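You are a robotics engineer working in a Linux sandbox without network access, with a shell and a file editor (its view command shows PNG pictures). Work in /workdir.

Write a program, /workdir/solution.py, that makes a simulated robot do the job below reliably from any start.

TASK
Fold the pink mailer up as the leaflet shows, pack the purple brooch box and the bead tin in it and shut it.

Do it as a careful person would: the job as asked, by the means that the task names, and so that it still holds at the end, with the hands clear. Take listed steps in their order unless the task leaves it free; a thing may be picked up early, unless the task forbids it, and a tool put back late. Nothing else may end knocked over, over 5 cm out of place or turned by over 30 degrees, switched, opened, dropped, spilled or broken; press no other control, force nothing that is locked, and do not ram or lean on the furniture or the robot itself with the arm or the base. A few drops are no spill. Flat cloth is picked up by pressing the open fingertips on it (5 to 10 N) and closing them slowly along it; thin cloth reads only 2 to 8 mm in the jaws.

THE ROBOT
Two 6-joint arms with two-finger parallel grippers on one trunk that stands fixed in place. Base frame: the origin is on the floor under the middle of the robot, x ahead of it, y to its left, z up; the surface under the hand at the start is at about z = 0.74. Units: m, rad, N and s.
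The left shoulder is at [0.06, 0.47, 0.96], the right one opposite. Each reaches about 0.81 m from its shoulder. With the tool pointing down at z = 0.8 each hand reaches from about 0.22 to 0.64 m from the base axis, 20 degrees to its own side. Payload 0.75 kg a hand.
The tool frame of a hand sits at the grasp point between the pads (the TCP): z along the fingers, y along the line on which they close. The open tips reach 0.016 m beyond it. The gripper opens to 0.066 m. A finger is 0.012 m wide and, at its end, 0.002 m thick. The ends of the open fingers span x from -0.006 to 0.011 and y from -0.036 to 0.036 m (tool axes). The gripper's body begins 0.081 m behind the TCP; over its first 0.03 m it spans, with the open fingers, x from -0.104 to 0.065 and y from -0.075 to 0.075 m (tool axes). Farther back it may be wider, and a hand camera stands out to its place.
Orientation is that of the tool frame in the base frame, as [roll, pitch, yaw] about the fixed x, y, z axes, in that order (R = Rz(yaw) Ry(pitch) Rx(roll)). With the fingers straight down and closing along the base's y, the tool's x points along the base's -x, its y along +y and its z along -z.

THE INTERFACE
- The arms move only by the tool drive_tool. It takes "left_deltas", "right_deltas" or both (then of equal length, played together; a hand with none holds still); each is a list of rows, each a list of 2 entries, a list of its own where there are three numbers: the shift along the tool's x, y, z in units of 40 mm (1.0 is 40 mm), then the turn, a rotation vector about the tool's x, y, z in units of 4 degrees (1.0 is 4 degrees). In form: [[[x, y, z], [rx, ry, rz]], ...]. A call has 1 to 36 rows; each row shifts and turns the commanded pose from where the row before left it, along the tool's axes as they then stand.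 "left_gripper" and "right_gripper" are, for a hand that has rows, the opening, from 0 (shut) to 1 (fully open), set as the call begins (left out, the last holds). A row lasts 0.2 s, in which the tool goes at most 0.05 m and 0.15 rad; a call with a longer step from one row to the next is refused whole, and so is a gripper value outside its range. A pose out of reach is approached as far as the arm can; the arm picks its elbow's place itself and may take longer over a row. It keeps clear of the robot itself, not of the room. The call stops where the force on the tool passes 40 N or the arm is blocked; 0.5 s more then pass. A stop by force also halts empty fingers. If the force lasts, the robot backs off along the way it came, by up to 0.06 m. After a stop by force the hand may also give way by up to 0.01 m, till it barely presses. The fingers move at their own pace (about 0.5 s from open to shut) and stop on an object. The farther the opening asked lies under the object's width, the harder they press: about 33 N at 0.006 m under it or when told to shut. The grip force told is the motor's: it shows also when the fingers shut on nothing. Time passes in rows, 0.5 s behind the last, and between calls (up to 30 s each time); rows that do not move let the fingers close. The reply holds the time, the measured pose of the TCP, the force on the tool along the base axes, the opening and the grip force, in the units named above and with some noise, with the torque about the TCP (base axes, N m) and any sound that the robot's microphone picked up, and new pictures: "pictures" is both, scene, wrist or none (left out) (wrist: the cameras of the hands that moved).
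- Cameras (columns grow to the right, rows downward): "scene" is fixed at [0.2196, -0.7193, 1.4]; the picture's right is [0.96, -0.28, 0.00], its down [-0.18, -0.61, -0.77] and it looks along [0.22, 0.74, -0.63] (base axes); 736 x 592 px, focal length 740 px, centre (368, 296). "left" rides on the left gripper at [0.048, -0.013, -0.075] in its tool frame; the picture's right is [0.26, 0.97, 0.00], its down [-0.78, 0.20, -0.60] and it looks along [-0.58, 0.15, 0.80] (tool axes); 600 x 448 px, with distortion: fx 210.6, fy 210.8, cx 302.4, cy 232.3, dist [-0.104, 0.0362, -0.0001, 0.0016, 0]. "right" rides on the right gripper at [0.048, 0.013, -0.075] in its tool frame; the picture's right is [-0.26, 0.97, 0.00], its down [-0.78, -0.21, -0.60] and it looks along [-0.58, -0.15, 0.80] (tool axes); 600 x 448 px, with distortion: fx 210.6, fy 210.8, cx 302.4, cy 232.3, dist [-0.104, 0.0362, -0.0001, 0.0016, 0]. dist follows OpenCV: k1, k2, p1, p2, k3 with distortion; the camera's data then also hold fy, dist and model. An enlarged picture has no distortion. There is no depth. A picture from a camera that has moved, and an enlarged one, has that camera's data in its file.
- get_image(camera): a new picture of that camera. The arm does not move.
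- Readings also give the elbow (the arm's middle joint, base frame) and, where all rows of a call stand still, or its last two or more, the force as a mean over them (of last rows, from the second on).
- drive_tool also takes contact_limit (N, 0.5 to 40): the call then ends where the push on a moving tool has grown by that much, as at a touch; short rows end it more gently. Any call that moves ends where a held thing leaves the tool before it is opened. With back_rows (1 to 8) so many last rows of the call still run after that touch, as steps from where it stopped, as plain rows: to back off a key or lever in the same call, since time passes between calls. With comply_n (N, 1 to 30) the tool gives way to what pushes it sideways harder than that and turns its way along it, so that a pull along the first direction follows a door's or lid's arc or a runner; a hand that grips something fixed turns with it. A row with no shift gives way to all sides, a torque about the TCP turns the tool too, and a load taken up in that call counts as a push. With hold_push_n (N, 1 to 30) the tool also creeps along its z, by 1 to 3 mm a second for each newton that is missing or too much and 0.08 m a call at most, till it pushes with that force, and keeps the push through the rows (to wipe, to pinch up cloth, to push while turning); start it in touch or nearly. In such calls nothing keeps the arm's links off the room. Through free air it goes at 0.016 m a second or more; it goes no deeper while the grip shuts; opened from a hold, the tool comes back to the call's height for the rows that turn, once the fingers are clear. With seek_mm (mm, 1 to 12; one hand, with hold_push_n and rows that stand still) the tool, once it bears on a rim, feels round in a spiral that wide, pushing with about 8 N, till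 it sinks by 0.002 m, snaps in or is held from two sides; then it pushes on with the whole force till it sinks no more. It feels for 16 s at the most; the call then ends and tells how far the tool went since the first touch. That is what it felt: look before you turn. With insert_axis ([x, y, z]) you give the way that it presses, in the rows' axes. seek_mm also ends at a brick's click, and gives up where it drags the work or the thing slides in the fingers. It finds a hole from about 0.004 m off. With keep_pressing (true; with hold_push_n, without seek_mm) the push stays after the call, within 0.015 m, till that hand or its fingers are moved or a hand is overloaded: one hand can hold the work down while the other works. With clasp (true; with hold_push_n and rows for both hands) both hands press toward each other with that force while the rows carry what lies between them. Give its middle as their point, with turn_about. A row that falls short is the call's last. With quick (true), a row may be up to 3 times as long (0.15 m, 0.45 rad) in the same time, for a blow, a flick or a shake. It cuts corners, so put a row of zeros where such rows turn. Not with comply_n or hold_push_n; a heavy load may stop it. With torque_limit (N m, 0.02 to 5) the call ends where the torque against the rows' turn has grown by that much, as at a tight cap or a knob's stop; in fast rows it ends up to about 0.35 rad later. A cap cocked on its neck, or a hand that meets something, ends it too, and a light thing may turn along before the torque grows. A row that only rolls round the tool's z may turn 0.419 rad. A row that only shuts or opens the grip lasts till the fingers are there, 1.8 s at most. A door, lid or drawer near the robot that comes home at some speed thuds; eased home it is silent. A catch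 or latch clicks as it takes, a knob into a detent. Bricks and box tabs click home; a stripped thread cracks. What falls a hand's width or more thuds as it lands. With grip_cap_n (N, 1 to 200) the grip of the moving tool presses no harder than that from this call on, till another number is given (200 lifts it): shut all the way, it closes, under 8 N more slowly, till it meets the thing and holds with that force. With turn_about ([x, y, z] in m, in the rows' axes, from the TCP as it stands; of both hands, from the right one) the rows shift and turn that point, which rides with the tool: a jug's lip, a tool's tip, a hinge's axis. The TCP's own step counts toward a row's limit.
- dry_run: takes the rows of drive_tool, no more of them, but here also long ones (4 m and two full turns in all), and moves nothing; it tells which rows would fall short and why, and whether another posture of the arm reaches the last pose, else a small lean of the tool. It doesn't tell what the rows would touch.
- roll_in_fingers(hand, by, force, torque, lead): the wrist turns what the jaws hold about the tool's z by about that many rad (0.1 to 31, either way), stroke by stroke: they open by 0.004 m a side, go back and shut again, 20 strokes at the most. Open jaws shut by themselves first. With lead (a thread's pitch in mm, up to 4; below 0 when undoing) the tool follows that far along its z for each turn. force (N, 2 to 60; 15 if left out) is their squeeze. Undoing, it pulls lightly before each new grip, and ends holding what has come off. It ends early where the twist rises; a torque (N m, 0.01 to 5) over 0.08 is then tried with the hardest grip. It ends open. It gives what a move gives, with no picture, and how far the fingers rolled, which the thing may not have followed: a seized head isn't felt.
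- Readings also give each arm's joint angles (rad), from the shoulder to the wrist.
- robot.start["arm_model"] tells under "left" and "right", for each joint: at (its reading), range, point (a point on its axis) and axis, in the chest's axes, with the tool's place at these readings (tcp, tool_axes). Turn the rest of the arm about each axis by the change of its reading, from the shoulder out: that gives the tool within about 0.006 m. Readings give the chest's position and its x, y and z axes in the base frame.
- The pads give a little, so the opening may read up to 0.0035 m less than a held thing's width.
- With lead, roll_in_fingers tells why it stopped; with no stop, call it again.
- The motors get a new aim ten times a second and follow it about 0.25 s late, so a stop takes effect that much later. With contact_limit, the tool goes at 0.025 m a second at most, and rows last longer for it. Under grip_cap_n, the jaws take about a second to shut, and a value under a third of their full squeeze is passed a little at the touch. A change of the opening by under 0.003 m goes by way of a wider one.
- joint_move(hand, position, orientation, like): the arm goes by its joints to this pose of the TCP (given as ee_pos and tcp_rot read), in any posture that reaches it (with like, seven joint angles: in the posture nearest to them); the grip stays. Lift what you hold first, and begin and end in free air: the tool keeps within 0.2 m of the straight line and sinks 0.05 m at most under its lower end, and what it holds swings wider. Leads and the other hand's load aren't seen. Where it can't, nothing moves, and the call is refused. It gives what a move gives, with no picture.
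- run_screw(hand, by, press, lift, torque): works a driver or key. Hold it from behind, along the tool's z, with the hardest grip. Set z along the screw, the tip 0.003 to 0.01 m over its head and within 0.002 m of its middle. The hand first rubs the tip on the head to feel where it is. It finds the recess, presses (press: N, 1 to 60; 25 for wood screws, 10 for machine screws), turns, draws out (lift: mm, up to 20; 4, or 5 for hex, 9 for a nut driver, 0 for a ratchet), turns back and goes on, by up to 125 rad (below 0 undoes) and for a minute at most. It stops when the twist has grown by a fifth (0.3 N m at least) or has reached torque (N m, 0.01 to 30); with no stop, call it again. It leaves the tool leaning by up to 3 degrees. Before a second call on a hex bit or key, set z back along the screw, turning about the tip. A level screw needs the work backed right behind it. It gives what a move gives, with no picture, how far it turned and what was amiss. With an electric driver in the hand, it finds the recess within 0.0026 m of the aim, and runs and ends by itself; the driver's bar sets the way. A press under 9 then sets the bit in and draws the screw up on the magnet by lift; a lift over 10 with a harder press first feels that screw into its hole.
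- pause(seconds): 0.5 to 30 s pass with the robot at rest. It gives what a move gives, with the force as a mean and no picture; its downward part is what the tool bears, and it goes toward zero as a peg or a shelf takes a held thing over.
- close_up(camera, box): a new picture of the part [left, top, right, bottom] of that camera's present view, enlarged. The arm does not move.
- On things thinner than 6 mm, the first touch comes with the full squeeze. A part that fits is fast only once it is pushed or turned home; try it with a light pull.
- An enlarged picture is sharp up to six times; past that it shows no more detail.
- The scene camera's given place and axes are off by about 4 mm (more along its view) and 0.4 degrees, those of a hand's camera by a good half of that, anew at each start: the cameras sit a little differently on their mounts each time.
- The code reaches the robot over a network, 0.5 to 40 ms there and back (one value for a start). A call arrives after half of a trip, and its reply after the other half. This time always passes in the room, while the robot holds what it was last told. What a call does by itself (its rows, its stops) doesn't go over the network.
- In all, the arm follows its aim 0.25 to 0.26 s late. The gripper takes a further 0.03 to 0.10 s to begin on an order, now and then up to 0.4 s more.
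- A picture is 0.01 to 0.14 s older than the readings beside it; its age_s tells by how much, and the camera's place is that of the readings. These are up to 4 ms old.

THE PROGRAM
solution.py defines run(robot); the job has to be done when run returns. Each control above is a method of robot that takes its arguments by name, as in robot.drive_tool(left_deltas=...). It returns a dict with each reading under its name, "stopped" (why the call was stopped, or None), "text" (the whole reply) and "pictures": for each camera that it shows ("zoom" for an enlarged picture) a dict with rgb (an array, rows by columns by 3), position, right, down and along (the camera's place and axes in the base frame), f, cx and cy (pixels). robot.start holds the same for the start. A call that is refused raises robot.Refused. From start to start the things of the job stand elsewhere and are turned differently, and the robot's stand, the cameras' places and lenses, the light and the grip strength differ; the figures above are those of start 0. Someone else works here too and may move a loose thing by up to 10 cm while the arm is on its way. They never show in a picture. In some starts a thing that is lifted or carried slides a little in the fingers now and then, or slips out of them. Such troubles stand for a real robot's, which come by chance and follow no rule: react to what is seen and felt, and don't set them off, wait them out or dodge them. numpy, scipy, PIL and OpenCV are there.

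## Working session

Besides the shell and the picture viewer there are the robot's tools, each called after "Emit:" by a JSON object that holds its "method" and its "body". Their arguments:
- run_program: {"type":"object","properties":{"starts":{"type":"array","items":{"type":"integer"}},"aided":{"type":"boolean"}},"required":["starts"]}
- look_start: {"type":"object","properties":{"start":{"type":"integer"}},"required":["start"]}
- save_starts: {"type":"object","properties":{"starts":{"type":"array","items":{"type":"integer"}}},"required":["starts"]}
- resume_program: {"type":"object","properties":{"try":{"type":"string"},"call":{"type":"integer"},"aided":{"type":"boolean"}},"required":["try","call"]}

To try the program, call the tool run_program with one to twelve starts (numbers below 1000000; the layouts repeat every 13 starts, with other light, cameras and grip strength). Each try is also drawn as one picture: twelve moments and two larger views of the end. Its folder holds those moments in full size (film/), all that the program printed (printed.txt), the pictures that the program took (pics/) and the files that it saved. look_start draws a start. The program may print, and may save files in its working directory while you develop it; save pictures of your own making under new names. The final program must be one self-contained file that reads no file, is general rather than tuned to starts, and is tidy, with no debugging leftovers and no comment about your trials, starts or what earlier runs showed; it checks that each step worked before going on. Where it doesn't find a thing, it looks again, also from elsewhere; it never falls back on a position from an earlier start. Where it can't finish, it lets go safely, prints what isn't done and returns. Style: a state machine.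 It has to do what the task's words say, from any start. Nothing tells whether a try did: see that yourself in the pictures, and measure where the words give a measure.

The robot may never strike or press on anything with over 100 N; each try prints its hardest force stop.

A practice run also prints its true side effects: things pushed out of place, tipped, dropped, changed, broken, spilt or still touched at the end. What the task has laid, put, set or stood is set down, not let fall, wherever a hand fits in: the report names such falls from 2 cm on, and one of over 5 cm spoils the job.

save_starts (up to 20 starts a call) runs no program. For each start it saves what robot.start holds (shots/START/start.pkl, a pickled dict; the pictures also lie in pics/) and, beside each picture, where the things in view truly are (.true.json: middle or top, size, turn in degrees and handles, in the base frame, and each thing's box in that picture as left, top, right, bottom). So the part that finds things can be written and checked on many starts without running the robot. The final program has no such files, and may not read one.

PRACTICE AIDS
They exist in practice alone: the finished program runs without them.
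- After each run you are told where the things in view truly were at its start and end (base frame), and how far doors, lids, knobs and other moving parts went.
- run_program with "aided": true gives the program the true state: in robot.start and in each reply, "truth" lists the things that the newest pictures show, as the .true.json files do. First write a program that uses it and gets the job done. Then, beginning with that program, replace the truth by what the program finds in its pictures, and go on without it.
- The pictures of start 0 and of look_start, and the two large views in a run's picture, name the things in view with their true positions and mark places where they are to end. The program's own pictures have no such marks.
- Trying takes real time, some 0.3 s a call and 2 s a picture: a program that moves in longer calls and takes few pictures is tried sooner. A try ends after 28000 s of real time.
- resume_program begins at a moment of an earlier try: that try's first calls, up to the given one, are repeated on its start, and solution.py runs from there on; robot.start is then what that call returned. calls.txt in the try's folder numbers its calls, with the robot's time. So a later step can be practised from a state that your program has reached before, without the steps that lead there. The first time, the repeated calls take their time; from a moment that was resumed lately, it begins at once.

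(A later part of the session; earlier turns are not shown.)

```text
truly, at the start (base frame, m): pink mailer middle [0.298, 0.054, 0.741], turned -85.0 degrees; purple brooch box middle [0.242, 0.352, 0.749], turned -39.0 degrees; pink mailer inside top [0.302, 0.055, 0.743], turned -85.0 degrees; bead tin middle [0.284, -0.28, 0.748], turned 73.0 degrees; pink mailer left back ear middle [0.378, 0.184, 0.741], turned to 0.0 degrees (shut 90.0, open 0.0); pink mailer left wall top middle [0.284, 0.216, 0.741], turned to 0.0 degrees (shut 90.0, open 0.0); pink mailer left outer wall middle [0.287, 0.183, 0.741], turned to 0.0 degrees (shut 90.0, open 0.0); pink mailer left inner wall middle [0.281, 0.25, 0.741], turned to 0.0 degrees (shut 90.0, open 0.0); pink mailer left lid wing middle [0.471, 0.18, 0.741], turned to 0.0 degrees (shut 90.0, open 0.0); pink mailer right wall top middle [0.313, -0.108, 0.741], turned to 0.0 degrees (shut 90.0, open 0.0); pink mailer right outer wall middle [0.31, -0.074, 0.741], turned to 0.0 degrees (shut 90.0, open 0.0); pink mailer right inner wall middle [0.316, -0.141, 0.741], turned to 0.0 degrees (shut 90.0, open 0.0); pink mailer right back ear middle [0.4, -0.06, 0.741], turned to 0.0 degrees (shut 90.0, open 0.0); pink mailer left front ear middle [0.197, 0.168, 0.741], turned to -0.0 degrees (shut 90.0, open 0.0); pink mailer back wall middle [0.39, 0.062, 0.741], turned to -0.0 degrees (shut 90.0, open 0.0); pink mailer right front ear middle [0.219, -0.076, 0.741], turned to -0.0 degrees (shut 90.0, open 0.0)
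truly, at the end (base frame, m): pink mailer middle [0.378, 0.007, 0.741], turned -88.0 degrees; pink mailer right wall top middle [0.381, -0.088, 0.803], turned to 81.4 degrees (shut 90.0, open 0.0); pink mailer left wall top middle [0.375, 0.102, 0.803], turned to 86.0 degrees (shut 90.0, open 0.0); pink mailer right front ear middle [0.344, -0.089, 0.773], turned to 89.5 degrees (shut 90.0, open 0.0); pink mailer left front ear middle [0.338, 0.101, 0.773], turned to 89.5 degrees (shut 90.0, open 0.0); pink mailer right lid wing middle [0.381, -0.08, 0.778], turned to 90.8 degrees (shut 90.0, open 0.0); pink mailer left lid wing middle [0.375, 0.094, 0.778], turned to 90.6 degrees (shut 90.0, open 0.0); pink mailer right outer wall middle [0.382, -0.091, 0.772], turned to 89.6 degrees (shut 90.0, open 0.0); pink mailer right inner wall middle [0.381, -0.084, 0.773], turned to 97.8 degrees (shut 90.0, open 0.0); pink mailer left outer wall middle [0.375, 0.106, 0.772], turned to 89.6 degrees (shut 90.0, open 0.0); pink mailer left inner wall middle [0.375, 0.098, 0.773], turned to 93.3 degrees (shut 90.0, open 0.0); pink mailer front wall middle [0.314, 0.005, 0.772], turned to 84.3 degrees (shut 90.0, open 0.0); pink mailer tuck flap middle [0.319, 0.005, 0.771], turned to 88.5 degrees (shut 90.0, open 0.0); pink mailer lid middle [0.378, 0.007, 0.8], turned to 90.9 degrees (shut 90.0, open 0.0); pink mailer back wall middle [0.439, 0.009, 0.772], turned to 91.3 degrees (shut 90.0, open 0.0)
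truly, parts that move: pink mailer left back ear turns from 90 (shut) to 0 (open) degrees: 0 at the start, -31.5 to 143.3 on the way, 89.6 at the end; pink mailer left wall top turns from 90 (shut) to 0 (open) degrees: 0 at the start, -0.2 to 87 on the way, 86 at the end; pink mailer left outer wall turns from 90 (shut) to 0 (open) degrees: 0 at the start, -0.1 to 94 on the way, 89.6 at the end; pink mailer left inner wall turns from 90 (shut) to 0 (open) degrees: 0 at the start, -0.1 to 121.3 on the way, 93.3 at the end; pink mailer left lid wing turns from 90 (shut) to 0 (open) degrees: 0 at the start, -12.1 to 163 on the way, 90.6 at the end; pink mailer right wall top turns from 90 (shut) to 0 (open) degrees: 0 at the start, -0.1 to 88.3 on the way, 81.4 at the end; pink mailer right outer wall turns from 90 (shut) to 0 (open) degrees: 0 at the start, -0.1 to 91.4 on the way, 89.6 at the end; pink mailer right inner wall turns from 90 (shut) to 0 (open) degrees: 0 at the start, 0 to 109.1 on the way, 97.8 at the end
Going to find the blank.
Going to move the things clear of the blank.
Going to move the things clear of the blank.
Going to bring the mailer into reach.
Going to raise the back wall.
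Going to bend the front wall off the table.
Going to raise the front wall.
Going to fold the ears in.
Going to fold the ears in.
Going to bend the side flaps off the table.
Going to raise the side flaps.
Going to roll the side walls over the ears.
Going to bend the side flaps off the table.
Going to raise the side flaps.
Going to roll the side walls over the ears.
Going to bring the mailer into reach.
Going to bend the lid's wings.
Going to crease the lid's wings.
Going to crease the lid's wings.
Going to bend the tuck flap.
Going to pack the brooch box and the bead tin.
Going to pack the brooch box and the bead tin.
Going to shut the lid.
The mailer is folded, packed and shut.

start 3429: the program ran to its end; ended at 994 s after 539 calls; force stops 0; side effects: none; picture: runs/083_start3429/film.png
truly, at the start (base frame, m): pink mailer middle [0.345, 0.169, 0.741], turned -97.0 degrees; purple brooch box middle [0.458, 0.47, 0.749], turned 156.0 degrees; pink mailer inside top [0.349, 0.168, 0.743], turned -97.0 degrees; bead tin middle [0.489, -0.223, 0.748], turned 153.0 degrees; pink mailer left inner wall middle [0.368, 0.363, 0.741], turned to 0.0 degrees (shut 90.0, open 0.0); pink mailer left wall top middle [0.364, 0.33, 0.741], turned to 0.0 degrees (shut 90.0, open 0.0); pink mailer left back ear middle [0.449, 0.28, 0.741], turned to 0.0 degrees (shut 90.0, open 0.0); pink mailer left outer wall middle [0.36, 0.297, 0.741], turned to 0.0 degrees (shut 90.0, open 0.0); pink mailer left lid wing middle [0.54, 0.256, 0.741], turned to 0.0 degrees (shut 90.0, open 0.0); pink mailer right inner wall middle [0.322, -0.026, 0.741], turned to 0.0 degrees (shut 90.0, open 0.0); pink mailer right wall top middle [0.326, 0.007, 0.741], turned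 to 0.0 degrees (shut 90.0, open 0.0); pink mailer right outer wall middle [0.33, 0.04, 0.741], turned to 0.0 degrees (shut 90.0, open 0.0); pink mailer left front ear middle [0.269, 0.301, 0.741], turned to -0.0 degrees (shut 90.0, open 0.0); pink mailer right front ear middle [0.241, 0.058, 0.741], turned to -0.0 degrees (shut 90.0, open 0.0); pink mailer back wall middle [0.437, 0.158, 0.741], turned to -0.0 degrees (shut 90.0, open 0.0); pink mailer right back ear middle [0.421, 0.037, 0.741], turned to 0.0 degrees (shut 90.0, open 0.0)
truly, at the end (base frame, m): pink mailer middle [0.377, 0.005, 0.741], turned -93.0 degrees; pink mailer left wall top middle [0.382, 0.1, 0.802], turned to 93.5 degrees (shut 90.0, open 0.0); pink mailer right wall top middle [0.372, -0.091, 0.803], turned to 78.6 degrees (shut 90.0, open 0.0); pink mailer left front ear middle [0.345, 0.101, 0.773], turned to 89.5 degrees (shut 90.0, open 0.0); pink mailer right front ear middle [0.336, -0.089, 0.773], turned to 89.5 degrees (shut 90.0, open 0.0); pink mailer left lid wing middle [0.381, 0.091, 0.778], turned to 90.6 degrees (shut 90.0, open 0.0); pink mailer left outer wall middle [0.382, 0.103, 0.772], turned to 89.6 degrees (shut 90.0, open 0.0); pink mailer right lid wing middle [0.372, -0.082, 0.778], turned to 90.7 degrees (shut 90.0, open 0.0); pink mailer left inner wall middle [0.382, 0.096, 0.772], turned to 85.8 degrees (shut 90.0, open 0.0); pink mailer right outer wall middle [0.372, -0.094, 0.772], turned to 89.7 degrees (shut 90.0, open 0.0); pink mailer right inner wall middle [0.372, -0.087, 0.774], turned to 100.6 degrees (shut 90.0, open 0.0); pink mailer front wall middle [0.313, 0.008, 0.772], turned to 85.4 degrees (shut 90.0, open 0.0); pink mailer lid middle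 [0.377, 0.005, 0.8], turned to 90.9 degrees (shut 90.0, open 0.0); pink mailer tuck flap middle [0.318, 0.008, 0.771], turned to 88.5 degrees (shut 90.0, open 0.0); pink mailer back wall middle [0.438, 0.001, 0.772], turned to 91.3 degrees (shut 90.0, open 0.0)
truly, parts that move: pink mailer left inner wall turns from 90 (shut) to 0 (open) degrees: 0 at the start, -0.1 to 112.8 on the way, 85.8 at the end; pink mailer left wall top turns from 90 (shut) to 0 (open) degrees: 0 at the start, -0.4 to 94.7 on the way, 93.5 at the end; pink mailer left back ear turns from 90 (shut) to 0 (open) degrees: 0 at the start, -47.3 to 141.3 on the way, 89.6 at the end; pink mailer left outer wall turns from 90 (shut) to 0 (open) degrees: 0 at the start, -0.1 to 92.8 on the way, 89.6 at the end; pink mailer left lid wing turns from 90 (shut) to 0 (open) degrees: 0 at the start, -13.8 to 158.3 on the way, 90.6 at the end; pink mailer right inner wall turns from 90 (shut) to 0 (open) degrees: 0 at the start, 0 to 110.4 on the way, 100.6 at the end; pink mailer right wall top turns from 90 (shut) to 0 (open) degrees: 0 at the start, 0 to 89.1 on the way, 78.6 at the end; pink mailer right outer wall turns from 90 (shut) to 0 (open) degrees: 0 at the start, -0.1 to 91.4 on the way, 89.7 at the end
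Going to find the blank.
Going to move the things clear of the blank.
Going to bring the mailer into reach.
Going to raise the back wall.
Going to bend the front wall off the table.
Going to raise the front wall.
Going to fold the ears in.
Going to fold the ears in.
Going to bend the side flaps off the table.
Going to raise the side flaps.
Going to roll the side walls over the ears.
Going to bend the side flaps off the table.
Going to raise the side flaps.
Going to roll the side walls over the ears.
Going to bring the mailer into reach.
Going to bend the lid's wings.
Going to crease the lid's wings.
Going to crease the lid's wings.
Going to bend the tuck flap.
Going to pack the brooch box and the bead tin.
Going to pack the brooch box and the bead tin.
Going to shut the lid.
The mailer is folded, packed and shut.

start 4541: the program ran to its end; ended at 1027 s after 560 calls; force stops 0; side effects: none; picture: runs/083_start4541/film.png
truly, at the start (base frame, m): pink mailer middle [0.295, 0.099, 0.741], turned -100.0 degrees; purple brooch box middle [0.475, 0.299, 0.749], turned -45.0 degrees; pink mailer inside top [0.299, 0.098, 0.743], turned -100.0 degrees; bead tin middle [0.43, -0.227, 0.748], turned 126.0 degrees; pink mailer right back ear middle [0.364, -0.037, 0.741], turned to 0.0 degrees (shut 90.0, open 0.0); pink mailer right outer wall middle [0.274, -0.028, 0.741], turned to 0.0 degrees (shut 90.0, open 0.0); pink mailer right wall top middle [0.268, -0.062, 0.741], turned to 0.0 degrees (shut 90.0, open 0.0); pink mailer right inner wall middle [0.262, -0.094, 0.741], turned to 0.0 degrees (shut 90.0, open 0.0); pink mailer right lid wing middle [0.458, -0.04, 0.741], turned to 0.0 degrees (shut 90.0, open 0.0); pink mailer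 back wall middle [0.386, 0.083, 0.741], turned to -0.0 degrees (shut 90.0, open 0.0); pink mailer right front ear middle [0.185, -0.006, 0.741], turned to -0.0 degrees (shut 90.0, open 0.0); pink mailer lid middle [0.475, 0.068, 0.741], turned to -0.0 degrees (shut 90.0, open 0.0); pink mailer left outer wall middle [0.317, 0.226, 0.741], turned to 0.0 degrees (shut 90.0, open 0.0); pink mailer left back ear middle [0.405, 0.204, 0.741], turned to 0.0 degrees (shut 90.0, open 0.0); pink mailer left wall top middle [0.323, 0.259, 0.741], turned to 0.0 degrees (shut 90.0, open 0.0); pink mailer left inner wall middle [0.328, 0.292, 0.741], turned to 0.0 degrees (shut 90.0, open 0.0)
truly, at the end (base frame, m): pink mailer middle [0.379, -0.003, 0.741], turned -93.0 degrees; pink mailer right wall top middle [0.374, -0.098, 0.803], turned to 85.7 degrees (shut 90.0, open 0.0); pink mailer left wall top middle [0.385, 0.092, 0.803], turned to 87.9 degrees (shut 90.0, open 0.0); pink mailer right front ear middle [0.337, -0.096, 0.773], turned to 89.5 degrees (shut 90.0, open 0.0); pink mailer left front ear middle [0.348, 0.094, 0.773], turned to 89.5 degrees (shut 90.0, open 0.0); pink mailer right lid wing middle [0.374, -0.089, 0.778], turned to 91.5 degrees (shut 90.0, open 0.0); pink mailer right outer wall middle [0.374, -0.101, 0.772], turned to 89.6 degrees (shut 90.0, open 0.0); pink mailer left lid wing middle [0.384, 0.085, 0.778], turned to 89.0 degrees (shut 90.0, open 0.0); pink mailer right inner wall middle [0.374, -0.094, 0.773], turned to 93.6 degrees (shut 90.0, open 0.0); pink mailer left outer wall middle [0.385, 0.096, 0.772], turned to 89.5 degrees (shut 90.0, open 0.0); pink mailer left inner wall middle [0.384, 0.089, 0.773], turned to 91.5 degrees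 (shut 90.0, open 0.0); pink mailer front wall middle [0.315, 0.001, 0.772], turned to 84.5 degrees (shut 90.0, open 0.0); pink mailer tuck flap middle [0.32, 0.001, 0.771], turned to 88.5 degrees (shut 90.0, open 0.0); pink mailer lid middle [0.379, -0.003, 0.8], turned to 90.9 degrees (shut 90.0, open 0.0); pink mailer back wall middle [0.44, -0.006, 0.772], turned to 91.3 degrees (shut 90.0, open 0.0)
truly, parts that move: pink mailer right back ear turns from 90 (shut) to 0 (open) degrees: 0 at the start, -22.5 to 142.3 on the way, 89.6 at the end; pink mailer right outer wall turns from 90 (shut) to 0 (open) degrees: 0 at the start, -0.1 to 91.4 on the way, 89.6 at the end; pink mailer right wall top turns from 90 (shut) to 0 (open) degrees: 0 at the start, 0 to 89 on the way, 85.7 at the end; pink mailer right inner wall turns from 90 (shut) to 0 (open) degrees: 0 at the start, 0 to 106.6 on the way, 93.6 at the end; pink mailer right lid wing turns from 90 (shut) to 0 (open) degrees: 0 at the start, 0 to 159.2 on the way, 91.5 at the end; pink mailer back wall turns from 90 (shut) to 0 (open) degrees: -0 at the start, -0.1 to 145.8 on the way, 91.3 at the end; pink mailer right front ear turns from 90 (shut) to 0 (open) degrees: -0 at the start, -31 to 141.1 on the way, 89.5 at the end; pink mailer lid turns from 90 (shut) to 0 (open) degrees: -0 at the start, -5.4 to 91 on the way, 90.9 at the end
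Going to find the blank.
Going to move the things clear of the blank.
Going to move the things clear of the blank.
Going to bring the mailer into reach.
Going to raise the back wall.
Going to bend the front wall off the table.
Going to raise the front wall.
Going to fold the ears in.
Going to fold the ears in.
Going to bend the side flaps off the table.
Going to raise the side flaps.
Going to roll the side walls over the ears.
Going to bend the side flaps off the table.
Going to raise the side flaps.
Going to roll the side walls over the ears.
Going to bring the mailer into reach.
Going to bend the lid's wings.
Going to crease the lid's wings.
Going to crease the lid's wings.
Going to bend the tuck flap.
Going to pack the brooch box and the bead tin.
Going to pack the brooch box and the bead tin.
Going to shut the lid.
The mailer is folded, packed and shut.

start 5653: the program ran to its end; ended at 1030 s after 559 calls; force stops 0; side effects: none; picture: runs/083_start5653/film.png
truly, at the start (base frame, m): pink mailer middle [0.304, 0.0, 0.741], turned -88.0 degrees; purple brooch box middle [0.402, 0.331, 0.749], turned -103.0 degrees; pink mailer inside top [0.308, 0.001, 0.743], turned -88.0 degrees; bead tin middle [0.474, -0.226, 0.748], turned 56.0 degrees; pink mailer left back ear middle [0.39, 0.126, 0.741], turned to 0.0 degrees (shut 90.0, open 0.0); pink mailer left outer wall middle [0.299, 0.129, 0.741], turned to 0.0 degrees (shut 90.0, open 0.0); pink mailer left wall top middle [0.297, 0.163, 0.741], turned to 0.0 degrees (shut 90.0, open 0.0); pink mailer left lid wing middle [0.483, 0.118, 0.741], turned to 0.0 degrees (shut 90.0, open 0.0); pink mailer left inner wall middle [0.296, 0.196, 0.741], turned to 0.0 degrees (shut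 90.0, open 0.0); pink mailer back wall middle [0.397, 0.004, 0.741], turned to -0.0 degrees (shut 90.0, open 0.0); pink mailer lid middle [0.487, 0.008, 0.741], turned to -0.0 degrees (shut 90.0, open 0.0); pink mailer left front ear middle [0.209, 0.119, 0.741], turned to -0.0 degrees (shut 90.0, open 0.0); pink mailer right outer wall middle [0.31, -0.128, 0.741], turned to 0.0 degrees (shut 90.0, open 0.0); pink mailer right wall top middle [0.311, -0.162, 0.741], turned to 0.0 degrees (shut 90.0, open 0.0); pink mailer right back ear middle [0.4, -0.118, 0.741], turned to 0.0 degrees (shut 90.0, open 0.0); pink mailer right inner wall middle [0.313, -0.196, 0.741], turned to 0.0 degrees (shut 90.0, open 0.0)
truly, at the end (base frame, m): pink mailer middle [0.377, 0.01, 0.741], turned -93.0 degrees; pink mailer left wall top middle [0.382, 0.105, 0.802], turned to 94.0 degrees (shut 90.0, open 0.0); pink mailer right wall top middle [0.372, -0.085, 0.803], turned to 82.1 degrees (shut 90.0, open 0.0); pink mailer left front ear middle [0.346, 0.107, 0.773], turned to 89.5 degrees (shut 90.0, open 0.0); pink mailer right front ear middle [0.335, -0.083, 0.773], turned to 89.5 degrees (shut 90.0, open 0.0); pink mailer left lid wing middle [0.382, 0.097, 0.778], turned to 89.8 degrees (shut 90.0, open 0.0); pink mailer left outer wall middle [0.383, 0.108, 0.772], turned to 89.6 degrees (shut 90.0, open 0.0); pink mailer right lid wing middle [0.372, -0.076, 0.778], turned to 92.9 degrees (shut 90.0, open 0.0); pink mailer left inner wall middle [0.382, 0.101, 0.772], turned to 85.3 degrees (shut 90.0, open 0.0); pink mailer right outer wall middle [0.372, -0.088, 0.772], turned to 89.6 degrees (shut 90.0, open 0.0); pink mailer right inner wall middle [0.372, -0.081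, 0.773], turned to 97.1 degrees (shut 90.0, open 0.0); pink mailer lid middle [0.377, 0.01, 0.8], turned to 90.9 degrees (shut 90.0, open 0.0); pink mailer front wall middle [0.313, 0.014, 0.772], turned to 85.4 degrees (shut 90.0, open 0.0); pink mailer tuck flap middle [0.318, 0.013, 0.771], turned to 88.5 degrees (shut 90.0, open 0.0); pink mailer back wall middle [0.438, 0.007, 0.772], turned to 91.3 degrees (shut 90.0, open 0.0)
truly, parts that move: pink mailer left back ear turns from 90 (shut) to 0 (open) degrees: 0 at the start, -61.5 to 144.6 on the way, 89.6 at the end; pink mailer left outer wall turns from 90 (shut) to 0 (open) degrees: 0 at the start, -0.1 to 92.6 on the way, 89.6 at the end; pink mailer left wall top turns from 90 (shut) to 0 (open) degrees: 0 at the start, -0.2 to 94.9 on the way, 94 at the end; pink mailer left lid wing turns from 90 (shut) to 0 (open) degrees: 0 at the start, -14.9 to 159.9 on the way, 89.8 at the end; pink mailer left inner wall turns from 90 (shut) to 0 (open) degrees: 0 at the start, -0.1 to 119.3 on the way, 85.3 at the end; pink mailer back wall turns from 90 (shut) to 0 (open) degrees: -0 at the start, -0.1 to 157.5 on the way, 91.3 at the end; pink mailer lid turns from 90 (shut) to 0 (open) degrees: -0 at the start, -19.5 to 91 on the way, 90.9 at the end; pink mailer left front ear turns from 90 (shut) to 0 (open) degrees: -0 at the start, -27.9 to 135.9 on the way, 89.5 at the end
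Going to find the blank.
Going to move the things clear of the blank.
Going to move the things clear of the blank.
Going to bring the mailer into reach.
Going to raise the back wall.
Going to bend the front wall off the table.
Going to raise the front wall.
Going to fold the ears in.
Going to fold the ears in.
Going to bend the side flaps off the table.
Going to raise the side flaps.
Going to roll the side walls over the ears.
Going to bend the side flaps off the table.
Going to raise the side flaps.
Going to roll the side walls over the ears.
Going to bring the mailer into reach.
Going to bend the lid's wings.
Going to crease the lid's wings.
Going to crease the lid's wings.
Going to bend the tuck flap.
Going to pack the brooch box and the bead tin.
Going to pack the brooch box and the bead tin.
Going to shut the lid.
The mailer is folded, packed and shut.

start 6765: the program ran to its end; ended at 1051 s after 567 calls; force stops 0; side effects: none; picture: runs/083_start6765/film.png
truly, at the start (base frame, m): pink mailer middle [0.307, 0.044, 0.741], turned -128.0 degrees; purple brooch box middle [0.346, 0.316, 0.749], turned -139.0 degrees; pink mailer inside top [0.31, 0.042, 0.743], turned -128.0 degrees; bead tin middle [0.498, -0.255, 0.748], turned 172.0 degrees; pink mailer left inner wall middle [0.427, 0.199, 0.741], turned to 0.0 degrees (shut 90.0, open 0.0); pink mailer left wall top middle [0.407, 0.173, 0.741], turned to 0.0 degrees (shut 90.0, open 0.0); pink mailer left outer wall middle [0.386, 0.146, 0.741], turned to 0.0 degrees (shut 90.0, open 0.0); pink mailer left front ear middle [0.31, 0.196, 0.741], turned to -0.0 degrees (shut 90.0, open 0.0); pink mailer left back ear middle [0.454, 0.086, 0.741], turned to 0.0 degrees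 (shut 90.0, open 0.0); pink mailer right back ear middle [0.304, -0.108, 0.741], turned to 0.0 degrees (shut 90.0, open 0.0); pink mailer right outer wall middle [0.228, -0.058, 0.741], turned to 0.0 degrees (shut 90.0, open 0.0); pink mailer right wall top middle [0.207, -0.085, 0.741], turned to 0.0 degrees (shut 90.0, open 0.0); pink mailer front wall middle [0.234, 0.1, 0.741], turned to 0.0 degrees (shut 90.0, open 0.0); pink mailer right inner wall middle [0.187, -0.111, 0.741], turned to 0.0 degrees (shut 90.0, open 0.0); pink mailer back wall middle [0.38, -0.012, 0.741], turned to -0.0 degrees (shut 90.0, open 0.0); pink mailer left lid wing middle [0.519, 0.019, 0.741], turned to 0.0 degrees (shut 90.0, open 0.0)
truly, at the end (base frame, m): pink mailer middle [0.378, 0.006, 0.741], turned -93.0 degrees; pink mailer left wall top middle [0.383, 0.101, 0.802], turned to 93.0 degrees (shut 90.0, open 0.0); pink mailer right wall top middle [0.373, -0.089, 0.803], turned to 79.5 degrees (shut 90.0, open 0.0); pink mailer left front ear middle [0.347, 0.103, 0.773], turned to 89.5 degrees (shut 90.0, open 0.0); pink mailer right front ear middle [0.336, -0.087, 0.773], turned to 89.5 degrees (shut 90.0, open 0.0); pink mailer left lid wing middle [0.383, 0.092, 0.778], turned to 92.4 degrees (shut 90.0, open 0.0); pink mailer left outer wall middle [0.383, 0.105, 0.772], turned to 89.6 degrees (shut 90.0, open 0.0); pink mailer right lid wing middle [0.373, -0.08, 0.778], turned to 91.2 degrees (shut 90.0, open 0.0); pink mailer left inner wall middle [0.383, 0.098, 0.772], turned to 86.3 degrees (shut 90.0, open 0.0); pink mailer right outer wall middle [0.372, -0.092, 0.772], turned to 89.6 degrees (shut 90.0, open 0.0); pink mailer right inner wall middle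 [0.373, -0.085, 0.774], turned to 99.7 degrees (shut 90.0, open 0.0); pink mailer front wall middle [0.314, 0.01, 0.772], turned to 85.2 degrees (shut 90.0, open 0.0); pink mailer lid middle [0.378, 0.006, 0.8], turned to 91.0 degrees (shut 90.0, open 0.0); pink mailer tuck flap middle [0.319, 0.01, 0.771], turned to 88.5 degrees (shut 90.0, open 0.0); pink mailer back wall middle [0.439, 0.003, 0.772], turned to 91.2 degrees (shut 90.0, open 0.0)
truly, parts that move: pink mailer left inner wall turns from 90 (shut) to 0 (open) degrees: 0 at the start, 0 to 120.8 on the way, 86.3 at the end; pink mailer left wall top turns from 90 (shut) to 0 (open) degrees: 0 at the start, -0.1 to 94.1 on the way, 93 at the end; pink mailer left outer wall turns from 90 (shut) to 0 (open) degrees: 0 at the start, -0.1 to 93.4 on the way, 89.6 at the end; pink mailer left front ear turns from 90 (shut) to 0 (open) degrees: -0 at the start, -30.1 to 136.6 on the way, 89.5 at the end; pink mailer left back ear turns from 90 (shut) to 0 (open) degrees: 0 at the start, -19.8 to 145.9 on the way, 89.6 at the end; pink mailer right back ear turns from 90 (shut) to 0 (open) degrees: 0 at the start, -19.8 to 139.6 on the way, 89.6 at the end; pink mailer right outer wall turns from 90 (shut) to 0 (open) degrees: 0 at the start, -0.2 to 91.4 on the way, 89.6 at the end; pink mailer right wall top turns from 90 (shut) to 0 (open) degrees: 0 at the start, 0 to 87.8 on the way, 79.5 at the end
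Going to find the blank.
Going to move the things clear of the blank.
Going to move the things clear of the blank.
Going to bring the mailer into reach.
Going to raise the back wall.
Going to bend the front wall off the table.
Going to raise the front wall.
Going to fold the ears in.
Going to fold the ears in.
Going to bend the side flaps off the table.
Going to raise the side flaps.
Going to roll the side walls over the ears.
Going to bend the side flaps off the table.
Going to raise the side flaps.
Going to roll the side walls over the ears.
Going to bring the mailer into reach.
Going to bend the lid's wings.
Going to crease the lid's wings.
Going to crease the lid's wings.
Going to bend the tuck flap.
Going to pack the brooch box and the bead tin.
Going to pack the brooch box and the bead tin.
Going to shut the lid.
The mailer is folded, packed and shut.

start 7877: the program ran to its end; ended at 1027 s after 556 calls; force stops 0; side effects: none; picture: runs/083_start7877/film.png
truly, at the start (base frame, m): pink mailer middle [0.317, 0.098, 0.741], turned -75.0 degrees; purple brooch box middle [0.361, 0.31, 0.749], turned 14.0 degrees; pink mailer inside top [0.321, 0.099, 0.743], turned -75.0 degrees; bead tin middle [0.46, -0.244, 0.748], turned -111.0 degrees; pink mailer right wall top middle [0.36, -0.059, 0.741], turned to 0.0 degrees (shut 90.0, open 0.0); pink mailer right inner wall middle [0.369, -0.092, 0.741], turned to 0.0 degrees (shut 90.0, open 0.0); pink mailer right outer wall middle [0.351, -0.027, 0.741], turned to 0.0 degrees (shut 90.0, open 0.0); pink mailer right front ear middle [0.262, -0.044, 0.741], turned to -0.0 degrees (shut 90.0, open 0.0); pink mailer right back ear middle [0.437, 0.003, 0.741], turned to 0.0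 degrees (shut 90.0, open 0.0); pink mailer front wall middle [0.229, 0.074, 0.741], turned to 0.0 degrees (shut 90.0, open 0.0); pink mailer back wall middle [0.406, 0.122, 0.741], turned to -0.0 degrees (shut 90.0, open 0.0); pink mailer right lid wing middle [0.523, 0.04, 0.741], turned to 0.0 degrees (shut 90.0, open 0.0); pink mailer left back ear middle [0.373, 0.24, 0.741], turned to 0.0 degrees (shut 90.0, open 0.0); pink mailer left outer wall middle [0.284, 0.222, 0.741], turned to 0.0 degrees (shut 90.0, open 0.0); pink mailer left wall top middle [0.275, 0.255, 0.741], turned to 0.0 degrees (shut 90.0, open 0.0); pink mailer left inner wall middle [0.266, 0.287, 0.741], turned to 0.0 degrees (shut 90.0, open 0.0)
truly, at the end (base frame, m): pink mailer middle [0.372, -0.003, 0.741], turned -90.0 degrees; pink mailer right wall top middle [0.372, -0.098, 0.803], turned to 86.0 degrees (shut 90.0, open 0.0); pink mailer left wall top middle [0.372, 0.092, 0.802], turned to 93.5 degrees (shut 90.0, open 0.0); pink mailer right front ear middle [0.336, -0.098, 0.773], turned to 89.5 degrees (shut 90.0, open 0.0); pink mailer left front ear middle [0.335, 0.092, 0.773], turned to 89.5 degrees (shut 90.0, open 0.0); pink mailer right lid wing middle [0.372, -0.089, 0.778], turned to 91.4 degrees (shut 90.0, open 0.0); pink mailer left lid wing middle [0.372, 0.083, 0.778], turned to 92.3 degrees (shut 90.0, open 0.0); pink mailer left outer wall middle [0.372, 0.096, 0.772], turned to 89.6 degrees (shut 90.0, open 0.0); pink mailer right outer wall middle [0.372, -0.101, 0.772], turned to 89.6 degrees (shut 90.0, open 0.0); pink mailer right inner wall middle [0.372, -0.094, 0.773], turned to 93.3 degrees (shut 90.0, open 0.0); pink mailer left inner wall middle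 [0.372, 0.089, 0.772], turned to 85.8 degrees (shut 90.0, open 0.0); pink mailer front wall middle [0.308, -0.003, 0.772], turned to 85.4 degrees (shut 90.0, open 0.0); pink mailer tuck flap middle [0.313, -0.003, 0.771], turned to 88.5 degrees (shut 90.0, open 0.0); pink mailer lid middle [0.372, -0.003, 0.8], turned to 90.9 degrees (shut 90.0, open 0.0); pink mailer back wall middle [0.433, -0.003, 0.772], turned to 91.3 degrees (shut 90.0, open 0.0)
truly, parts that move: pink mailer right wall top turns from 90 (shut) to 0 (open) degrees: 0 at the start, -0.1 to 90.7 on the way, 86 at the end; pink mailer right inner wall turns from 90 (shut) to 0 (open) degrees: 0 at the start, 0 to 108.1 on the way, 93.3 at the end; pink mailer right outer wall turns from 90 (shut) to 0 (open) degrees: 0 at the start, -0.1 to 91.2 on the way, 89.6 at the end; pink mailer right front ear turns from 90 (shut) to 0 (open) degrees: -0 at the start, -49.4 to 138.1 on the way, 89.5 at the end; pink mailer right back ear turns from 90 (shut) to 0 (open) degrees: 0 at the start, -39.4 to 140.7 on the way, 89.6 at the end; pink mailer front wall turns from 90 (shut) to 0 (open) degrees: 0 at the start, 0 to 152.4 on the way, 85.4 at the end; pink mailer back wall turns from 90 (shut) to 0 (open) degrees: -0 at the start, -0.1 to 151.1 on the way, 91.3 at the end; pink mailer right lid wing turns from 90 (shut) to 0 (open) degrees: 0 at the start, 0 to 158.9 on the way, 91.4 at the end
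Going to find the blank.
Going to move the things clear of the blank.
Going to move the things clear of the blank.
Going to bring the mailer into reach.
Going to raise the back wall.
Going to bend the front wall off the table.
Going to raise the front wall.
Going to fold the ears in.
Going to fold the ears in.
Going to bend the side flaps off the table.
Going to raise the side flaps.
Going to roll the side walls over the ears.
Going to bend the side flaps off the table.
Going to raise the side flaps.
Going to roll the side walls over the ears.
Going to bring the mailer into reach.
Going to bend the lid's wings.
Going to crease the lid's wings.
Going to crease the lid's wings.
Going to bend the tuck flap.
Going to pack the brooch box and the bead tin.
Going to pack the brooch box and the bead tin.
Going to shut the lid.
The mailer is folded, packed and shut.

start 8989: the program ran to its end; ended at 1015 s after 544 calls; force stops 0; side effects: none; picture: runs/083_start8989/film.png
truly, at the start (base frame, m): pink mailer middle [0.29, 0.059, 0.741], turned -68.0 degrees; purple brooch box middle [0.452, 0.472, 0.749], turned -35.0 degrees; pink mailer inside top [0.294, 0.06, 0.743], turned -68.0 degrees; bead tin middle [0.527, -0.285, 0.748], turned -44.0 degrees; pink mailer right outer wall middle [0.338, -0.061, 0.741], turned to 0.0 degrees (shut 90.0, open 0.0); pink mailer right wall top middle [0.35, -0.093, 0.741], turned to 0.0 degrees (shut 90.0, open 0.0); pink mailer right inner wall middle [0.362, -0.124, 0.741], turned to 0.0 degrees (shut 90.0, open 0.0); pink mailer right back ear middle [0.419, -0.022, 0.741], turned to 0.0 degrees (shut 90.0, open 0.0); pink mailer right front ear middle [0.251, -0.089, 0.741], turned to -0.0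 degrees (shut 90.0, open 0.0); pink mailer left lid wing middle [0.42, 0.228, 0.741], turned to 0.0 degrees (shut 90.0, open 0.0); pink mailer back wall middle [0.376, 0.093, 0.741], turned to -0.0 degrees (shut 90.0, open 0.0); pink mailer front wall middle [0.205, 0.025, 0.741], turned to 0.0 degrees (shut 90.0, open 0.0); pink mailer right lid wing middle [0.501, 0.025, 0.741], turned to 0.0 degrees (shut 90.0, open 0.0); pink mailer left back ear middle [0.329, 0.206, 0.741], turned to 0.0 degrees (shut 90.0, open 0.0); pink mailer tuck flap middle [0.54, 0.158, 0.741], turned to -0.0 degrees (shut 90.0, open 0.0); pink mailer lid middle [0.46, 0.126, 0.741], turned to -0.0 degrees (shut 90.0, open 0.0)
truly, at the end (base frame, m): pink mailer middle [0.378, -0.007, 0.741], turned -90.0 degrees; pink mailer right wall top middle [0.377, -0.102, 0.803], turned to 87.2 degrees (shut 90.0, open 0.0); pink mailer left wall top middle [0.379, 0.089, 0.802], turned to 91.5 degrees (shut 90.0, open 0.0); pink mailer left front ear middle [0.342, 0.089, 0.773], turned to 89.5 degrees (shut 90.0, open 0.0); pink mailer right front ear middle [0.34, -0.101, 0.773], turned to 89.5 degrees (shut 90.0, open 0.0); pink mailer right lid wing middle [0.377, -0.093, 0.778], turned to 91.3 degrees (shut 90.0, open 0.0); pink mailer left lid wing middle [0.379, 0.08, 0.778], turned to 90.9 degrees (shut 90.0, open 0.0); pink mailer left outer wall middle [0.379, 0.092, 0.772], turned to 89.6 degrees (shut 90.0, open 0.0); pink mailer right outer wall middle [0.377, -0.105, 0.772], turned to 89.5 degrees (shut 90.0, open 0.0); pink mailer right inner wall middle [0.377, -0.098, 0.773], turned to 92.1 degrees (shut 90.0, open 0.0); pink mailer left inner wall middle [0.379, 0.085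, 0.772], turned to 87.8 degrees (shut 90.0, open 0.0); pink mailer front wall middle [0.314, -0.006, 0.772], turned to 85.0 degrees (shut 90.0, open 0.0); pink mailer lid middle [0.378, -0.007, 0.8], turned to 90.9 degrees (shut 90.0, open 0.0); pink mailer tuck flap middle [0.319, -0.006, 0.771], turned to 88.5 degrees (shut 90.0, open 0.0); pink mailer back wall middle [0.439, -0.007, 0.772], turned to 91.3 degrees (shut 90.0, open 0.0)
truly, parts that move: pink mailer right outer wall turns from 90 (shut) to 0 (open) degrees: 0 at the start, -0.2 to 91.2 on the way, 89.5 at the end; pink mailer right wall top turns from 90 (shut) to 0 (open) degrees: 0 at the start, -0.1 to 91.3 on the way, 87.2 at the end; pink mailer right inner wall turns from 90 (shut) to 0 (open) degrees: 0 at the start, 0 to 106.2 on the way, 92.1 at the end; pink mailer right back ear turns from 90 (shut) to 0 (open) degrees: 0 at the start, -31.2 to 139.7 on the way, 89.6 at the end; pink mailer right front ear turns from 90 (shut) to 0 (open) degrees: -0 at the start, -30.1 to 138.8 on the way, 89.5 at the end; pink mailer left lid wing turns from 90 (shut) to 0 (open) degrees: 0 at the start, -12 to 159.5 on the way, 90.9 at the end; pink mailer back wall turns from 90 (shut) to 0 (open) degrees: -0 at the start, -0.1 to 149.1 on the way, 91.3 at the end; pink mailer front wall turns from 90 (shut) to 0 (open) degrees: 0 at the start, 0 to 147.5 on the way, 85 at the end
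Going to find the blank.
Going to move the things clear of the blank.
Going to bring the mailer into reach.
Going to raise the back wall.
Going to bend the front wall off the table.
Going to raise the front wall.
Going to fold the ears in.
Going to fold the ears in.
Going to bend the side flaps off the table.
Going to raise the side flaps.
Going to roll the side walls over the ears.
Going to bend the side flaps off the table.
Going to raise the side flaps.
Going to roll the side walls over the ears.
Going to bring the mailer into reach.
Going to bend the lid's wings.
Going to crease the lid's wings.
Going to crease the lid's wings.
Going to bend the tuck flap.
Going to pack the brooch box and the bead tin.
Going to pack the brooch box and the bead tin.
Going to shut the lid.
The mailer is folded, packed and shut.

start 10101: the program ran to its end; ended at 1022 s after 560 calls; force stops 0; side effects: none; picture: runs/083_start10101/film.png
truly, at the start (base frame, m): pink mailer middle [0.333, 0.057, 0.741], turned -123.0 degrees; purple brooch box middle [0.285, 0.367, 0.749], turned 43.0 degrees; pink mailer inside top [0.337, 0.055, 0.743], turned -123.0 degrees; bead tin middle [0.316, -0.266, 0.748], turned -38.0 degrees; pink mailer right back ear middle [0.343, -0.095, 0.741], turned to 0.0 degrees (shut 90.0, open 0.0); pink mailer right outer wall middle [0.263, -0.051, 0.741], turned to 0.0 degrees (shut 90.0, open 0.0); pink mailer right wall top middle [0.245, -0.079, 0.741], turned to 0.0 degrees (shut 90.0, open 0.0); pink mailer back wall middle [0.411, 0.007, 0.741], turned to -0.0 degrees (shut 90.0, open 0.0); pink mailer right lid wing middle [0.428, -0.134, 0.741], turned to 0.0 degrees (shut 90.0, open 0.0); pink mailer right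 inner wall middle [0.227, -0.107, 0.741], turned to 0.0 degrees (shut 90.0, open 0.0); pink mailer lid middle [0.487, -0.042, 0.741], turned to -0.0 degrees (shut 90.0, open 0.0); pink mailer right front ear middle [0.191, 0.004, 0.741], turned to -0.0 degrees (shut 90.0, open 0.0); pink mailer left front ear middle [0.324, 0.209, 0.741], turned to -0.0 degrees (shut 90.0, open 0.0); pink mailer front wall middle [0.256, 0.107, 0.741], turned to 0.0 degrees (shut 90.0, open 0.0); pink mailer left outer wall middle [0.404, 0.166, 0.741], turned to 0.0 degrees (shut 90.0, open 0.0); pink mailer left wall top middle [0.422, 0.194, 0.741], turned to 0.0 degrees (shut 90.0, open 0.0)
truly, at the end (base frame, m): pink mailer middle [0.381, 0.005, 0.741], turned -91.0 degrees; pink mailer left wall top middle [0.382, 0.1, 0.803], turned to 83.0 degrees (shut 90.0, open 0.0); pink mailer right wall top middle [0.379, -0.091, 0.803], turned to 83.1 degrees (shut 90.0, open 0.0); pink mailer left front ear middle [0.345, 0.1, 0.773], turned to 89.5 degrees (shut 90.0, open 0.0); pink mailer right front ear middle [0.342, -0.09, 0.773], turned to 89.5 degrees (shut 90.0, open 0.0); pink mailer left lid wing middle [0.382, 0.091, 0.778], turned to 91.8 degrees (shut 90.0, open 0.0); pink mailer left outer wall middle [0.382, 0.103, 0.772], turned to 89.6 degrees (shut 90.0, open 0.0); pink mailer left inner wall middle [0.382, 0.096, 0.773], turned to 96.2 degrees (shut 90.0, open 0.0); pink mailer right lid wing middle [0.379, -0.082, 0.778], turned to 90.5 degrees (shut 90.0, open 0.0); pink mailer right outer wall middle [0.379, -0.094, 0.772], turned to 89.6 degrees (shut 90.0, open 0.0); pink mailer right inner wall middle [0.379, -0.087, 0.773], turned to 96.2 degrees (shut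 90.0, open 0.0); pink mailer front wall middle [0.316, 0.005, 0.772], turned to 84.2 degrees (shut 90.0, open 0.0); pink mailer tuck flap middle [0.322, 0.005, 0.771], turned to 88.5 degrees (shut 90.0, open 0.0); pink mailer lid middle [0.381, 0.005, 0.8], turned to 90.9 degrees (shut 90.0, open 0.0); pink mailer back wall middle [0.441, 0.004, 0.772], turned to 91.3 degrees (shut 90.0, open 0.0)
truly, parts that move: pink mailer right back ear turns from 90 (shut) to 0 (open) degrees: 0 at the start, -33.4 to 143.8 on the way, 89.6 at the end; pink mailer right outer wall turns from 90 (shut) to 0 (open) degrees: 0 at the start, -0.1 to 91.6 on the way, 89.6 at the end; pink mailer right wall top turns from 90 (shut) to 0 (open) degrees: 0 at the start, 0 to 88.1 on the way, 83.1 at the end; pink mailer back wall turns from 90 (shut) to 0 (open) degrees: -0 at the start, -0.1 to 149.8 on the way, 91.3 at the end; pink mailer right lid wing turns from 90 (shut) to 0 (open) degrees: 0 at the start, 0 to 162.3 on the way, 90.5 at the end; pink mailer right inner wall turns from 90 (shut) to 0 (open) degrees: 0 at the start, 0 to 107.5 on the way, 96.2 at the end; pink mailer lid turns from 90 (shut) to 0 (open) degrees: -0 at the start, -8.8 to 91 on the way, 90.9 at the end; pink mailer right front ear turns from 90 (shut) to 0 (open) degrees: -0 at the start, -24.5 to 140.6 on the way, 89.5 at the end
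Going to find the blank.
Going to move the things clear of the blank.
Going to move the things clear of the blank.
Going to bring the mailer into reach.
Going to raise the back wall.
Going to bend the front wall off the table.
Going to raise the front wall.
Going to fold the ears in.
Going to fold the ears in.
Going to bend the side flaps off the table.
Going to raise the side flaps.
Going to roll the side walls over the ears.
Going to bend the side flaps off the table.
Going to raise the side flaps.
Going to roll the side walls over the ears.
Going to bring the mailer into reach.
Going to bend the lid's wings.
Going to crease the lid's wings.
Going to crease the lid's wings.
Going to bend the tuck flap.
Going to pack the brooch box and the bead tin.
Going to pack the brooch box and the bead tin.
Going to shut the lid.
The mailer is folded, packed and shut.

start 11213: the program ran to its end; ended at 1004 s after 540 calls; force stops 0; side effects: none; picture: runs/083_start11213/film.png
truly, at the start (base frame, m): pink mailer middle [0.296, 0.024, 0.741], turned -61.0 degrees; purple brooch box middle [0.365, 0.389, 0.749], turned 16.0 degrees; pink mailer inside top [0.299, 0.026, 0.743], turned -61.0 degrees; bead tin middle [0.531, -0.259, 0.748], turned 104.0 degrees; pink mailer left lid wing middle [0.403, 0.209, 0.741], turned to 0.0 degrees (shut 90.0, open 0.0); pink mailer left back ear middle [0.316, 0.175, 0.741], turned to 0.0 degrees (shut 90.0, open 0.0); pink mailer tuck flap middle [0.531, 0.155, 0.741], turned to -0.0 degrees (shut 90.0, open 0.0); pink mailer lid middle [0.455, 0.113, 0.741], turned to -0.0 degrees (shut 90.0, open 0.0); pink mailer back wall middle [0.376, 0.069, 0.741], turned to -0.0 degrees (shut 90.0, open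 0.0); pink mailer left wall top middle [0.217, 0.166, 0.741], turned to 0.0 degrees (shut 90.0, open 0.0); pink mailer left outer wall middle [0.233, 0.137, 0.741], turned to 0.0 degrees (shut 90.0, open 0.0); pink mailer left inner wall middle [0.2, 0.195, 0.741], turned to 0.0 degrees (shut 90.0, open 0.0); pink mailer right lid wing middle [0.51, 0.017, 0.741], turned to 0.0 degrees (shut 90.0, open 0.0); pink mailer right back ear middle [0.435, -0.039, 0.741], turned to 0.0 degrees (shut 90.0, open 0.0); mailer leaflet middle [0.752, 0.033, 0.873], turned -88.0 degrees
truly, at the end (base frame, m): pink mailer middle [0.379, -0.006, 0.741], turned -92.0 degrees; pink mailer right wall top middle [0.377, -0.101, 0.803], turned to 83.2 degrees (shut 90.0, open 0.0); pink mailer left wall top middle [0.382, 0.09, 0.803], turned to 78.9 degrees (shut 90.0, open 0.0); pink mailer right front ear middle [0.34, -0.1, 0.773], turned to 89.5 degrees (shut 90.0, open 0.0); pink mailer left front ear middle [0.345, 0.091, 0.773], turned to 89.5 degrees (shut 90.0, open 0.0); pink mailer right lid wing middle [0.377, -0.093, 0.778], turned to 89.0 degrees (shut 90.0, open 0.0); pink mailer right outer wall middle [0.377, -0.104, 0.772], turned to 89.6 degrees (shut 90.0, open 0.0); pink mailer right inner wall middle [0.377, -0.097, 0.773], turned to 96.1 degrees (shut 90.0, open 0.0); pink mailer left lid wing middle [0.382, 0.082, 0.778], turned to 89.0 degrees (shut 90.0, open 0.0); pink mailer left outer wall middle [0.382, 0.093, 0.772], turned to 89.6 degrees (shut 90.0, open 0.0); pink mailer left inner wall middle [0.382, 0.086, 0.774], turned to 100.3 degrees (shut 90.0, open 0.0); pink mailer front wall middle [0.315, -0.004, 0.772], turned to 84.2 degrees (shut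 90.0, open 0.0); pink mailer lid middle [0.38, -0.006, 0.8], turned to 91.4 degrees (shut 90.0, open 0.0); pink mailer tuck flap middle [0.321, -0.004, 0.771], turned to 88.0 degrees (shut 90.0, open 0.0); pink mailer back wall middle [0.44, -0.007, 0.772], turned to 90.8 degrees (shut 90.0, open 0.0)
truly, parts that move: pink mailer left lid wing turns from 90 (shut) to 0 (open) degrees: 0 at the start, -13.8 to 157.8 on the way, 89 at the end; pink mailer left back ear turns from 90 (shut) to 0 (open) degrees: 0 at the start, -41.1 to 142.2 on the way, 89.6 at the end; pink mailer tuck flap turns from 90 (shut) to 0 (open) degrees: -0 at the start, -0 to 115.2 on the way, 88 at the end; pink mailer lid turns from 90 (shut) to 0 (open) degrees: -0 at the start, -10.5 to 91.5 on the way, 91.4 at the end; pink mailer back wall turns from 90 (shut) to 0 (open) degrees: -0 at the start, -0 to 151.7 on the way, 90.8 at the end; pink mailer left wall top turns from 90 (shut) to 0 (open) degrees: 0 at the start, -0.1 to 79.5 on the way, 78.9 at the end; pink mailer left outer wall turns from 90 (shut) to 0 (open) degrees: 0 at the start, -0.1 to 93.3 on the way, 89.6 at the end; pink mailer left inner wall turns from 90 (shut) to 0 (open) degrees: 0 at the start, -0.1 to 119 on the way, 100.3 at the end
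Going to find the blank.
Going to move the things clear of the blank.
Going to bring the mailer into reach.
Going to raise the back wall.
Going to bend the front wall off the table.
Going to raise the front wall.
Going to fold the ears in.
Going to fold the ears in.
Going to bend the side flaps off the table.
Going to raise the side flaps.
Going to roll the side walls over the ears.
Going to bend the side flaps off the table.
Going to raise the side flaps.
Going to roll the side walls over the ears.
Going to bring the mailer into reach.
Going to bend the lid's wings.
Going to crease the lid's wings.
Going to crease the lid's wings.
Going to bend the tuck flap.
Going to pack the brooch box and the bead tin.
Going to pack the brooch box and the bead tin.
Going to shut the lid.
The mailer is folded, packed and shut.

start 12325: the program ran to its end; ended at 991 s after 539 calls; force stops 0; side effects: none; picture: runs/083_start12325/film.png
truly, at the start (base frame, m): pink mailer middle [0.315, 0.084, 0.741], turned -72.0 degrees; purple brooch box middle [0.475, 0.369, 0.749], turned -166.0 degrees; pink mailer inside top [0.319, 0.085, 0.743], turned -72.0 degrees; bead tin middle [0.326, -0.308, 0.748], turned -28.0 degrees; pink mailer left back ear middle [0.365, 0.228, 0.741], turned to 0.0 degrees (shut 90.0, open 0.0); pink mailer left lid wing middle [0.457, 0.243, 0.741], turned to 0.0 degrees (shut 90.0, open 0.0); pink mailer left wall top middle [0.266, 0.239, 0.741], turned to 0.0 degrees (shut 90.0, open 0.0); pink mailer left inner wall middle [0.256, 0.271, 0.741], turned to 0.0 degrees (shut 90.0, open 0.0); pink mailer left outer wall middle [0.276, 0.207, 0.741], turned to 0.0 degrees (shut 90.0, open 0.0); pink mailer back wall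 middle [0.403, 0.111, 0.741], turned to -0.0 degrees (shut 90.0, open 0.0); pink mailer lid middle [0.489, 0.139, 0.741], turned to -0.0 degrees (shut 90.0, open 0.0); pink mailer right front ear middle [0.266, -0.06, 0.741], turned to -0.0 degrees (shut 90.0, open 0.0); pink mailer right outer wall middle [0.354, -0.039, 0.741], turned to 0.0 degrees (shut 90.0, open 0.0); pink mailer left front ear middle [0.192, 0.173, 0.741], turned to -0.0 degrees (shut 90.0, open 0.0); pink mailer right wall top middle [0.364, -0.072, 0.741], turned to 0.0 degrees (shut 90.0, open 0.0); pink mailer right inner wall middle [0.374, -0.103, 0.741], turned to 0.0 degrees (shut 90.0, open 0.0)
truly, at the end (base frame, m): pink mailer middle [0.383, -0.002, 0.741], turned -90.0 degrees; pink mailer left wall top middle [0.384, 0.093, 0.802], turned to 90.8 degrees (shut 90.0, open 0.0); pink mailer right wall top middle [0.383, -0.097, 0.803], turned to 83.0 degrees (shut 90.0, open 0.0); pink mailer left front ear middle [0.347, 0.093, 0.773], turned to 89.5 degrees (shut 90.0, open 0.0); pink mailer right front ear middle [0.346, -0.097, 0.773], turned to 89.5 degrees (shut 90.0, open 0.0); pink mailer left lid wing middle [0.384, 0.083, 0.778], turned to 93.2 degrees (shut 90.0, open 0.0); pink mailer right lid wing middle [0.383, -0.089, 0.778], turned to 90.4 degrees (shut 90.0, open 0.0); pink mailer left outer wall middle [0.384, 0.096, 0.772], turned to 89.5 degrees (shut 90.0, open 0.0); pink mailer right outer wall middle [0.383, -0.101, 0.772], turned to 89.6 degrees (shut 90.0, open 0.0); pink mailer left inner wall middle [0.384, 0.089, 0.772], turned to 88.6 degrees (shut 90.0, open 0.0); pink mailer right inner wall middle [0.383, -0.094, 0.773], turned to 96.3 degrees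 (shut 90.0, open 0.0); pink mailer front wall middle [0.319, -0.002, 0.772], turned to 84.8 degrees (shut 90.0, open 0.0); pink mailer lid middle [0.383, -0.002, 0.8], turned to 90.9 degrees (shut 90.0, open 0.0); pink mailer tuck flap middle [0.324, -0.002, 0.771], turned to 88.5 degrees (shut 90.0, open 0.0); pink mailer back wall middle [0.444, -0.003, 0.772], turned to 91.3 degrees (shut 90.0, open 0.0)
truly, parts that move: pink mailer left back ear turns from 90 (shut) to 0 (open) degrees: 0 at the start, -47 to 144.5 on the way, 89.6 at the end; pink mailer left lid wing turns from 90 (shut) to 0 (open) degrees: 0 at the start, -13 to 161.2 on the way, 93.2 at the end; pink mailer left wall top turns from 90 (shut) to 0 (open) degrees: 0 at the start, -0.2 to 91.9 on the way, 90.8 at the end; pink mailer left inner wall turns from 90 (shut) to 0 (open) degrees: 0 at the start, 0 to 111 on the way, 88.6 at the end; pink mailer left outer wall turns from 90 (shut) to 0 (open) degrees: 0 at the start, -0.1 to 92.5 on the way, 89.5 at the end; pink mailer back wall turns from 90 (shut) to 0 (open) degrees: -0 at the start, -0.1 to 153.2 on the way, 91.3 at the end; pink mailer lid turns from 90 (shut) to 0 (open) degrees: -0 at the start, -13.4 to 91 on the way, 90.9 at the end; pink mailer right front ear turns from 90 (shut) to 0 (open) degrees: -0 at the start, -30.4 to 135.9 on the way, 89.5 at the end
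Going to find the blank.
Going to move the things clear of the blank.
Going to bring the mailer into reach.
Going to raise the back wall.
Going to bend the front wall off the table.
Going to raise the front wall.
Going to fold the ears in.
Going to fold the ears in.
Going to bend the side flaps off the table.
Going to raise the side flaps.
Going to roll the side walls over the ears.
Going to bend the side flaps off the table.
Going to raise the side flaps.
Going to roll the side walls over the ears.
Going to bring the mailer into reach.
Going to bend the lid's wings.
Going to crease the lid's wings.
Going to crease the lid's wings.
Going to bend the tuck flap.
Going to pack the brooch box and the bead tin.
Going to pack the brooch box and the bead tin.
Going to shut the lid.
The mailer is folded, packed and shut.
```

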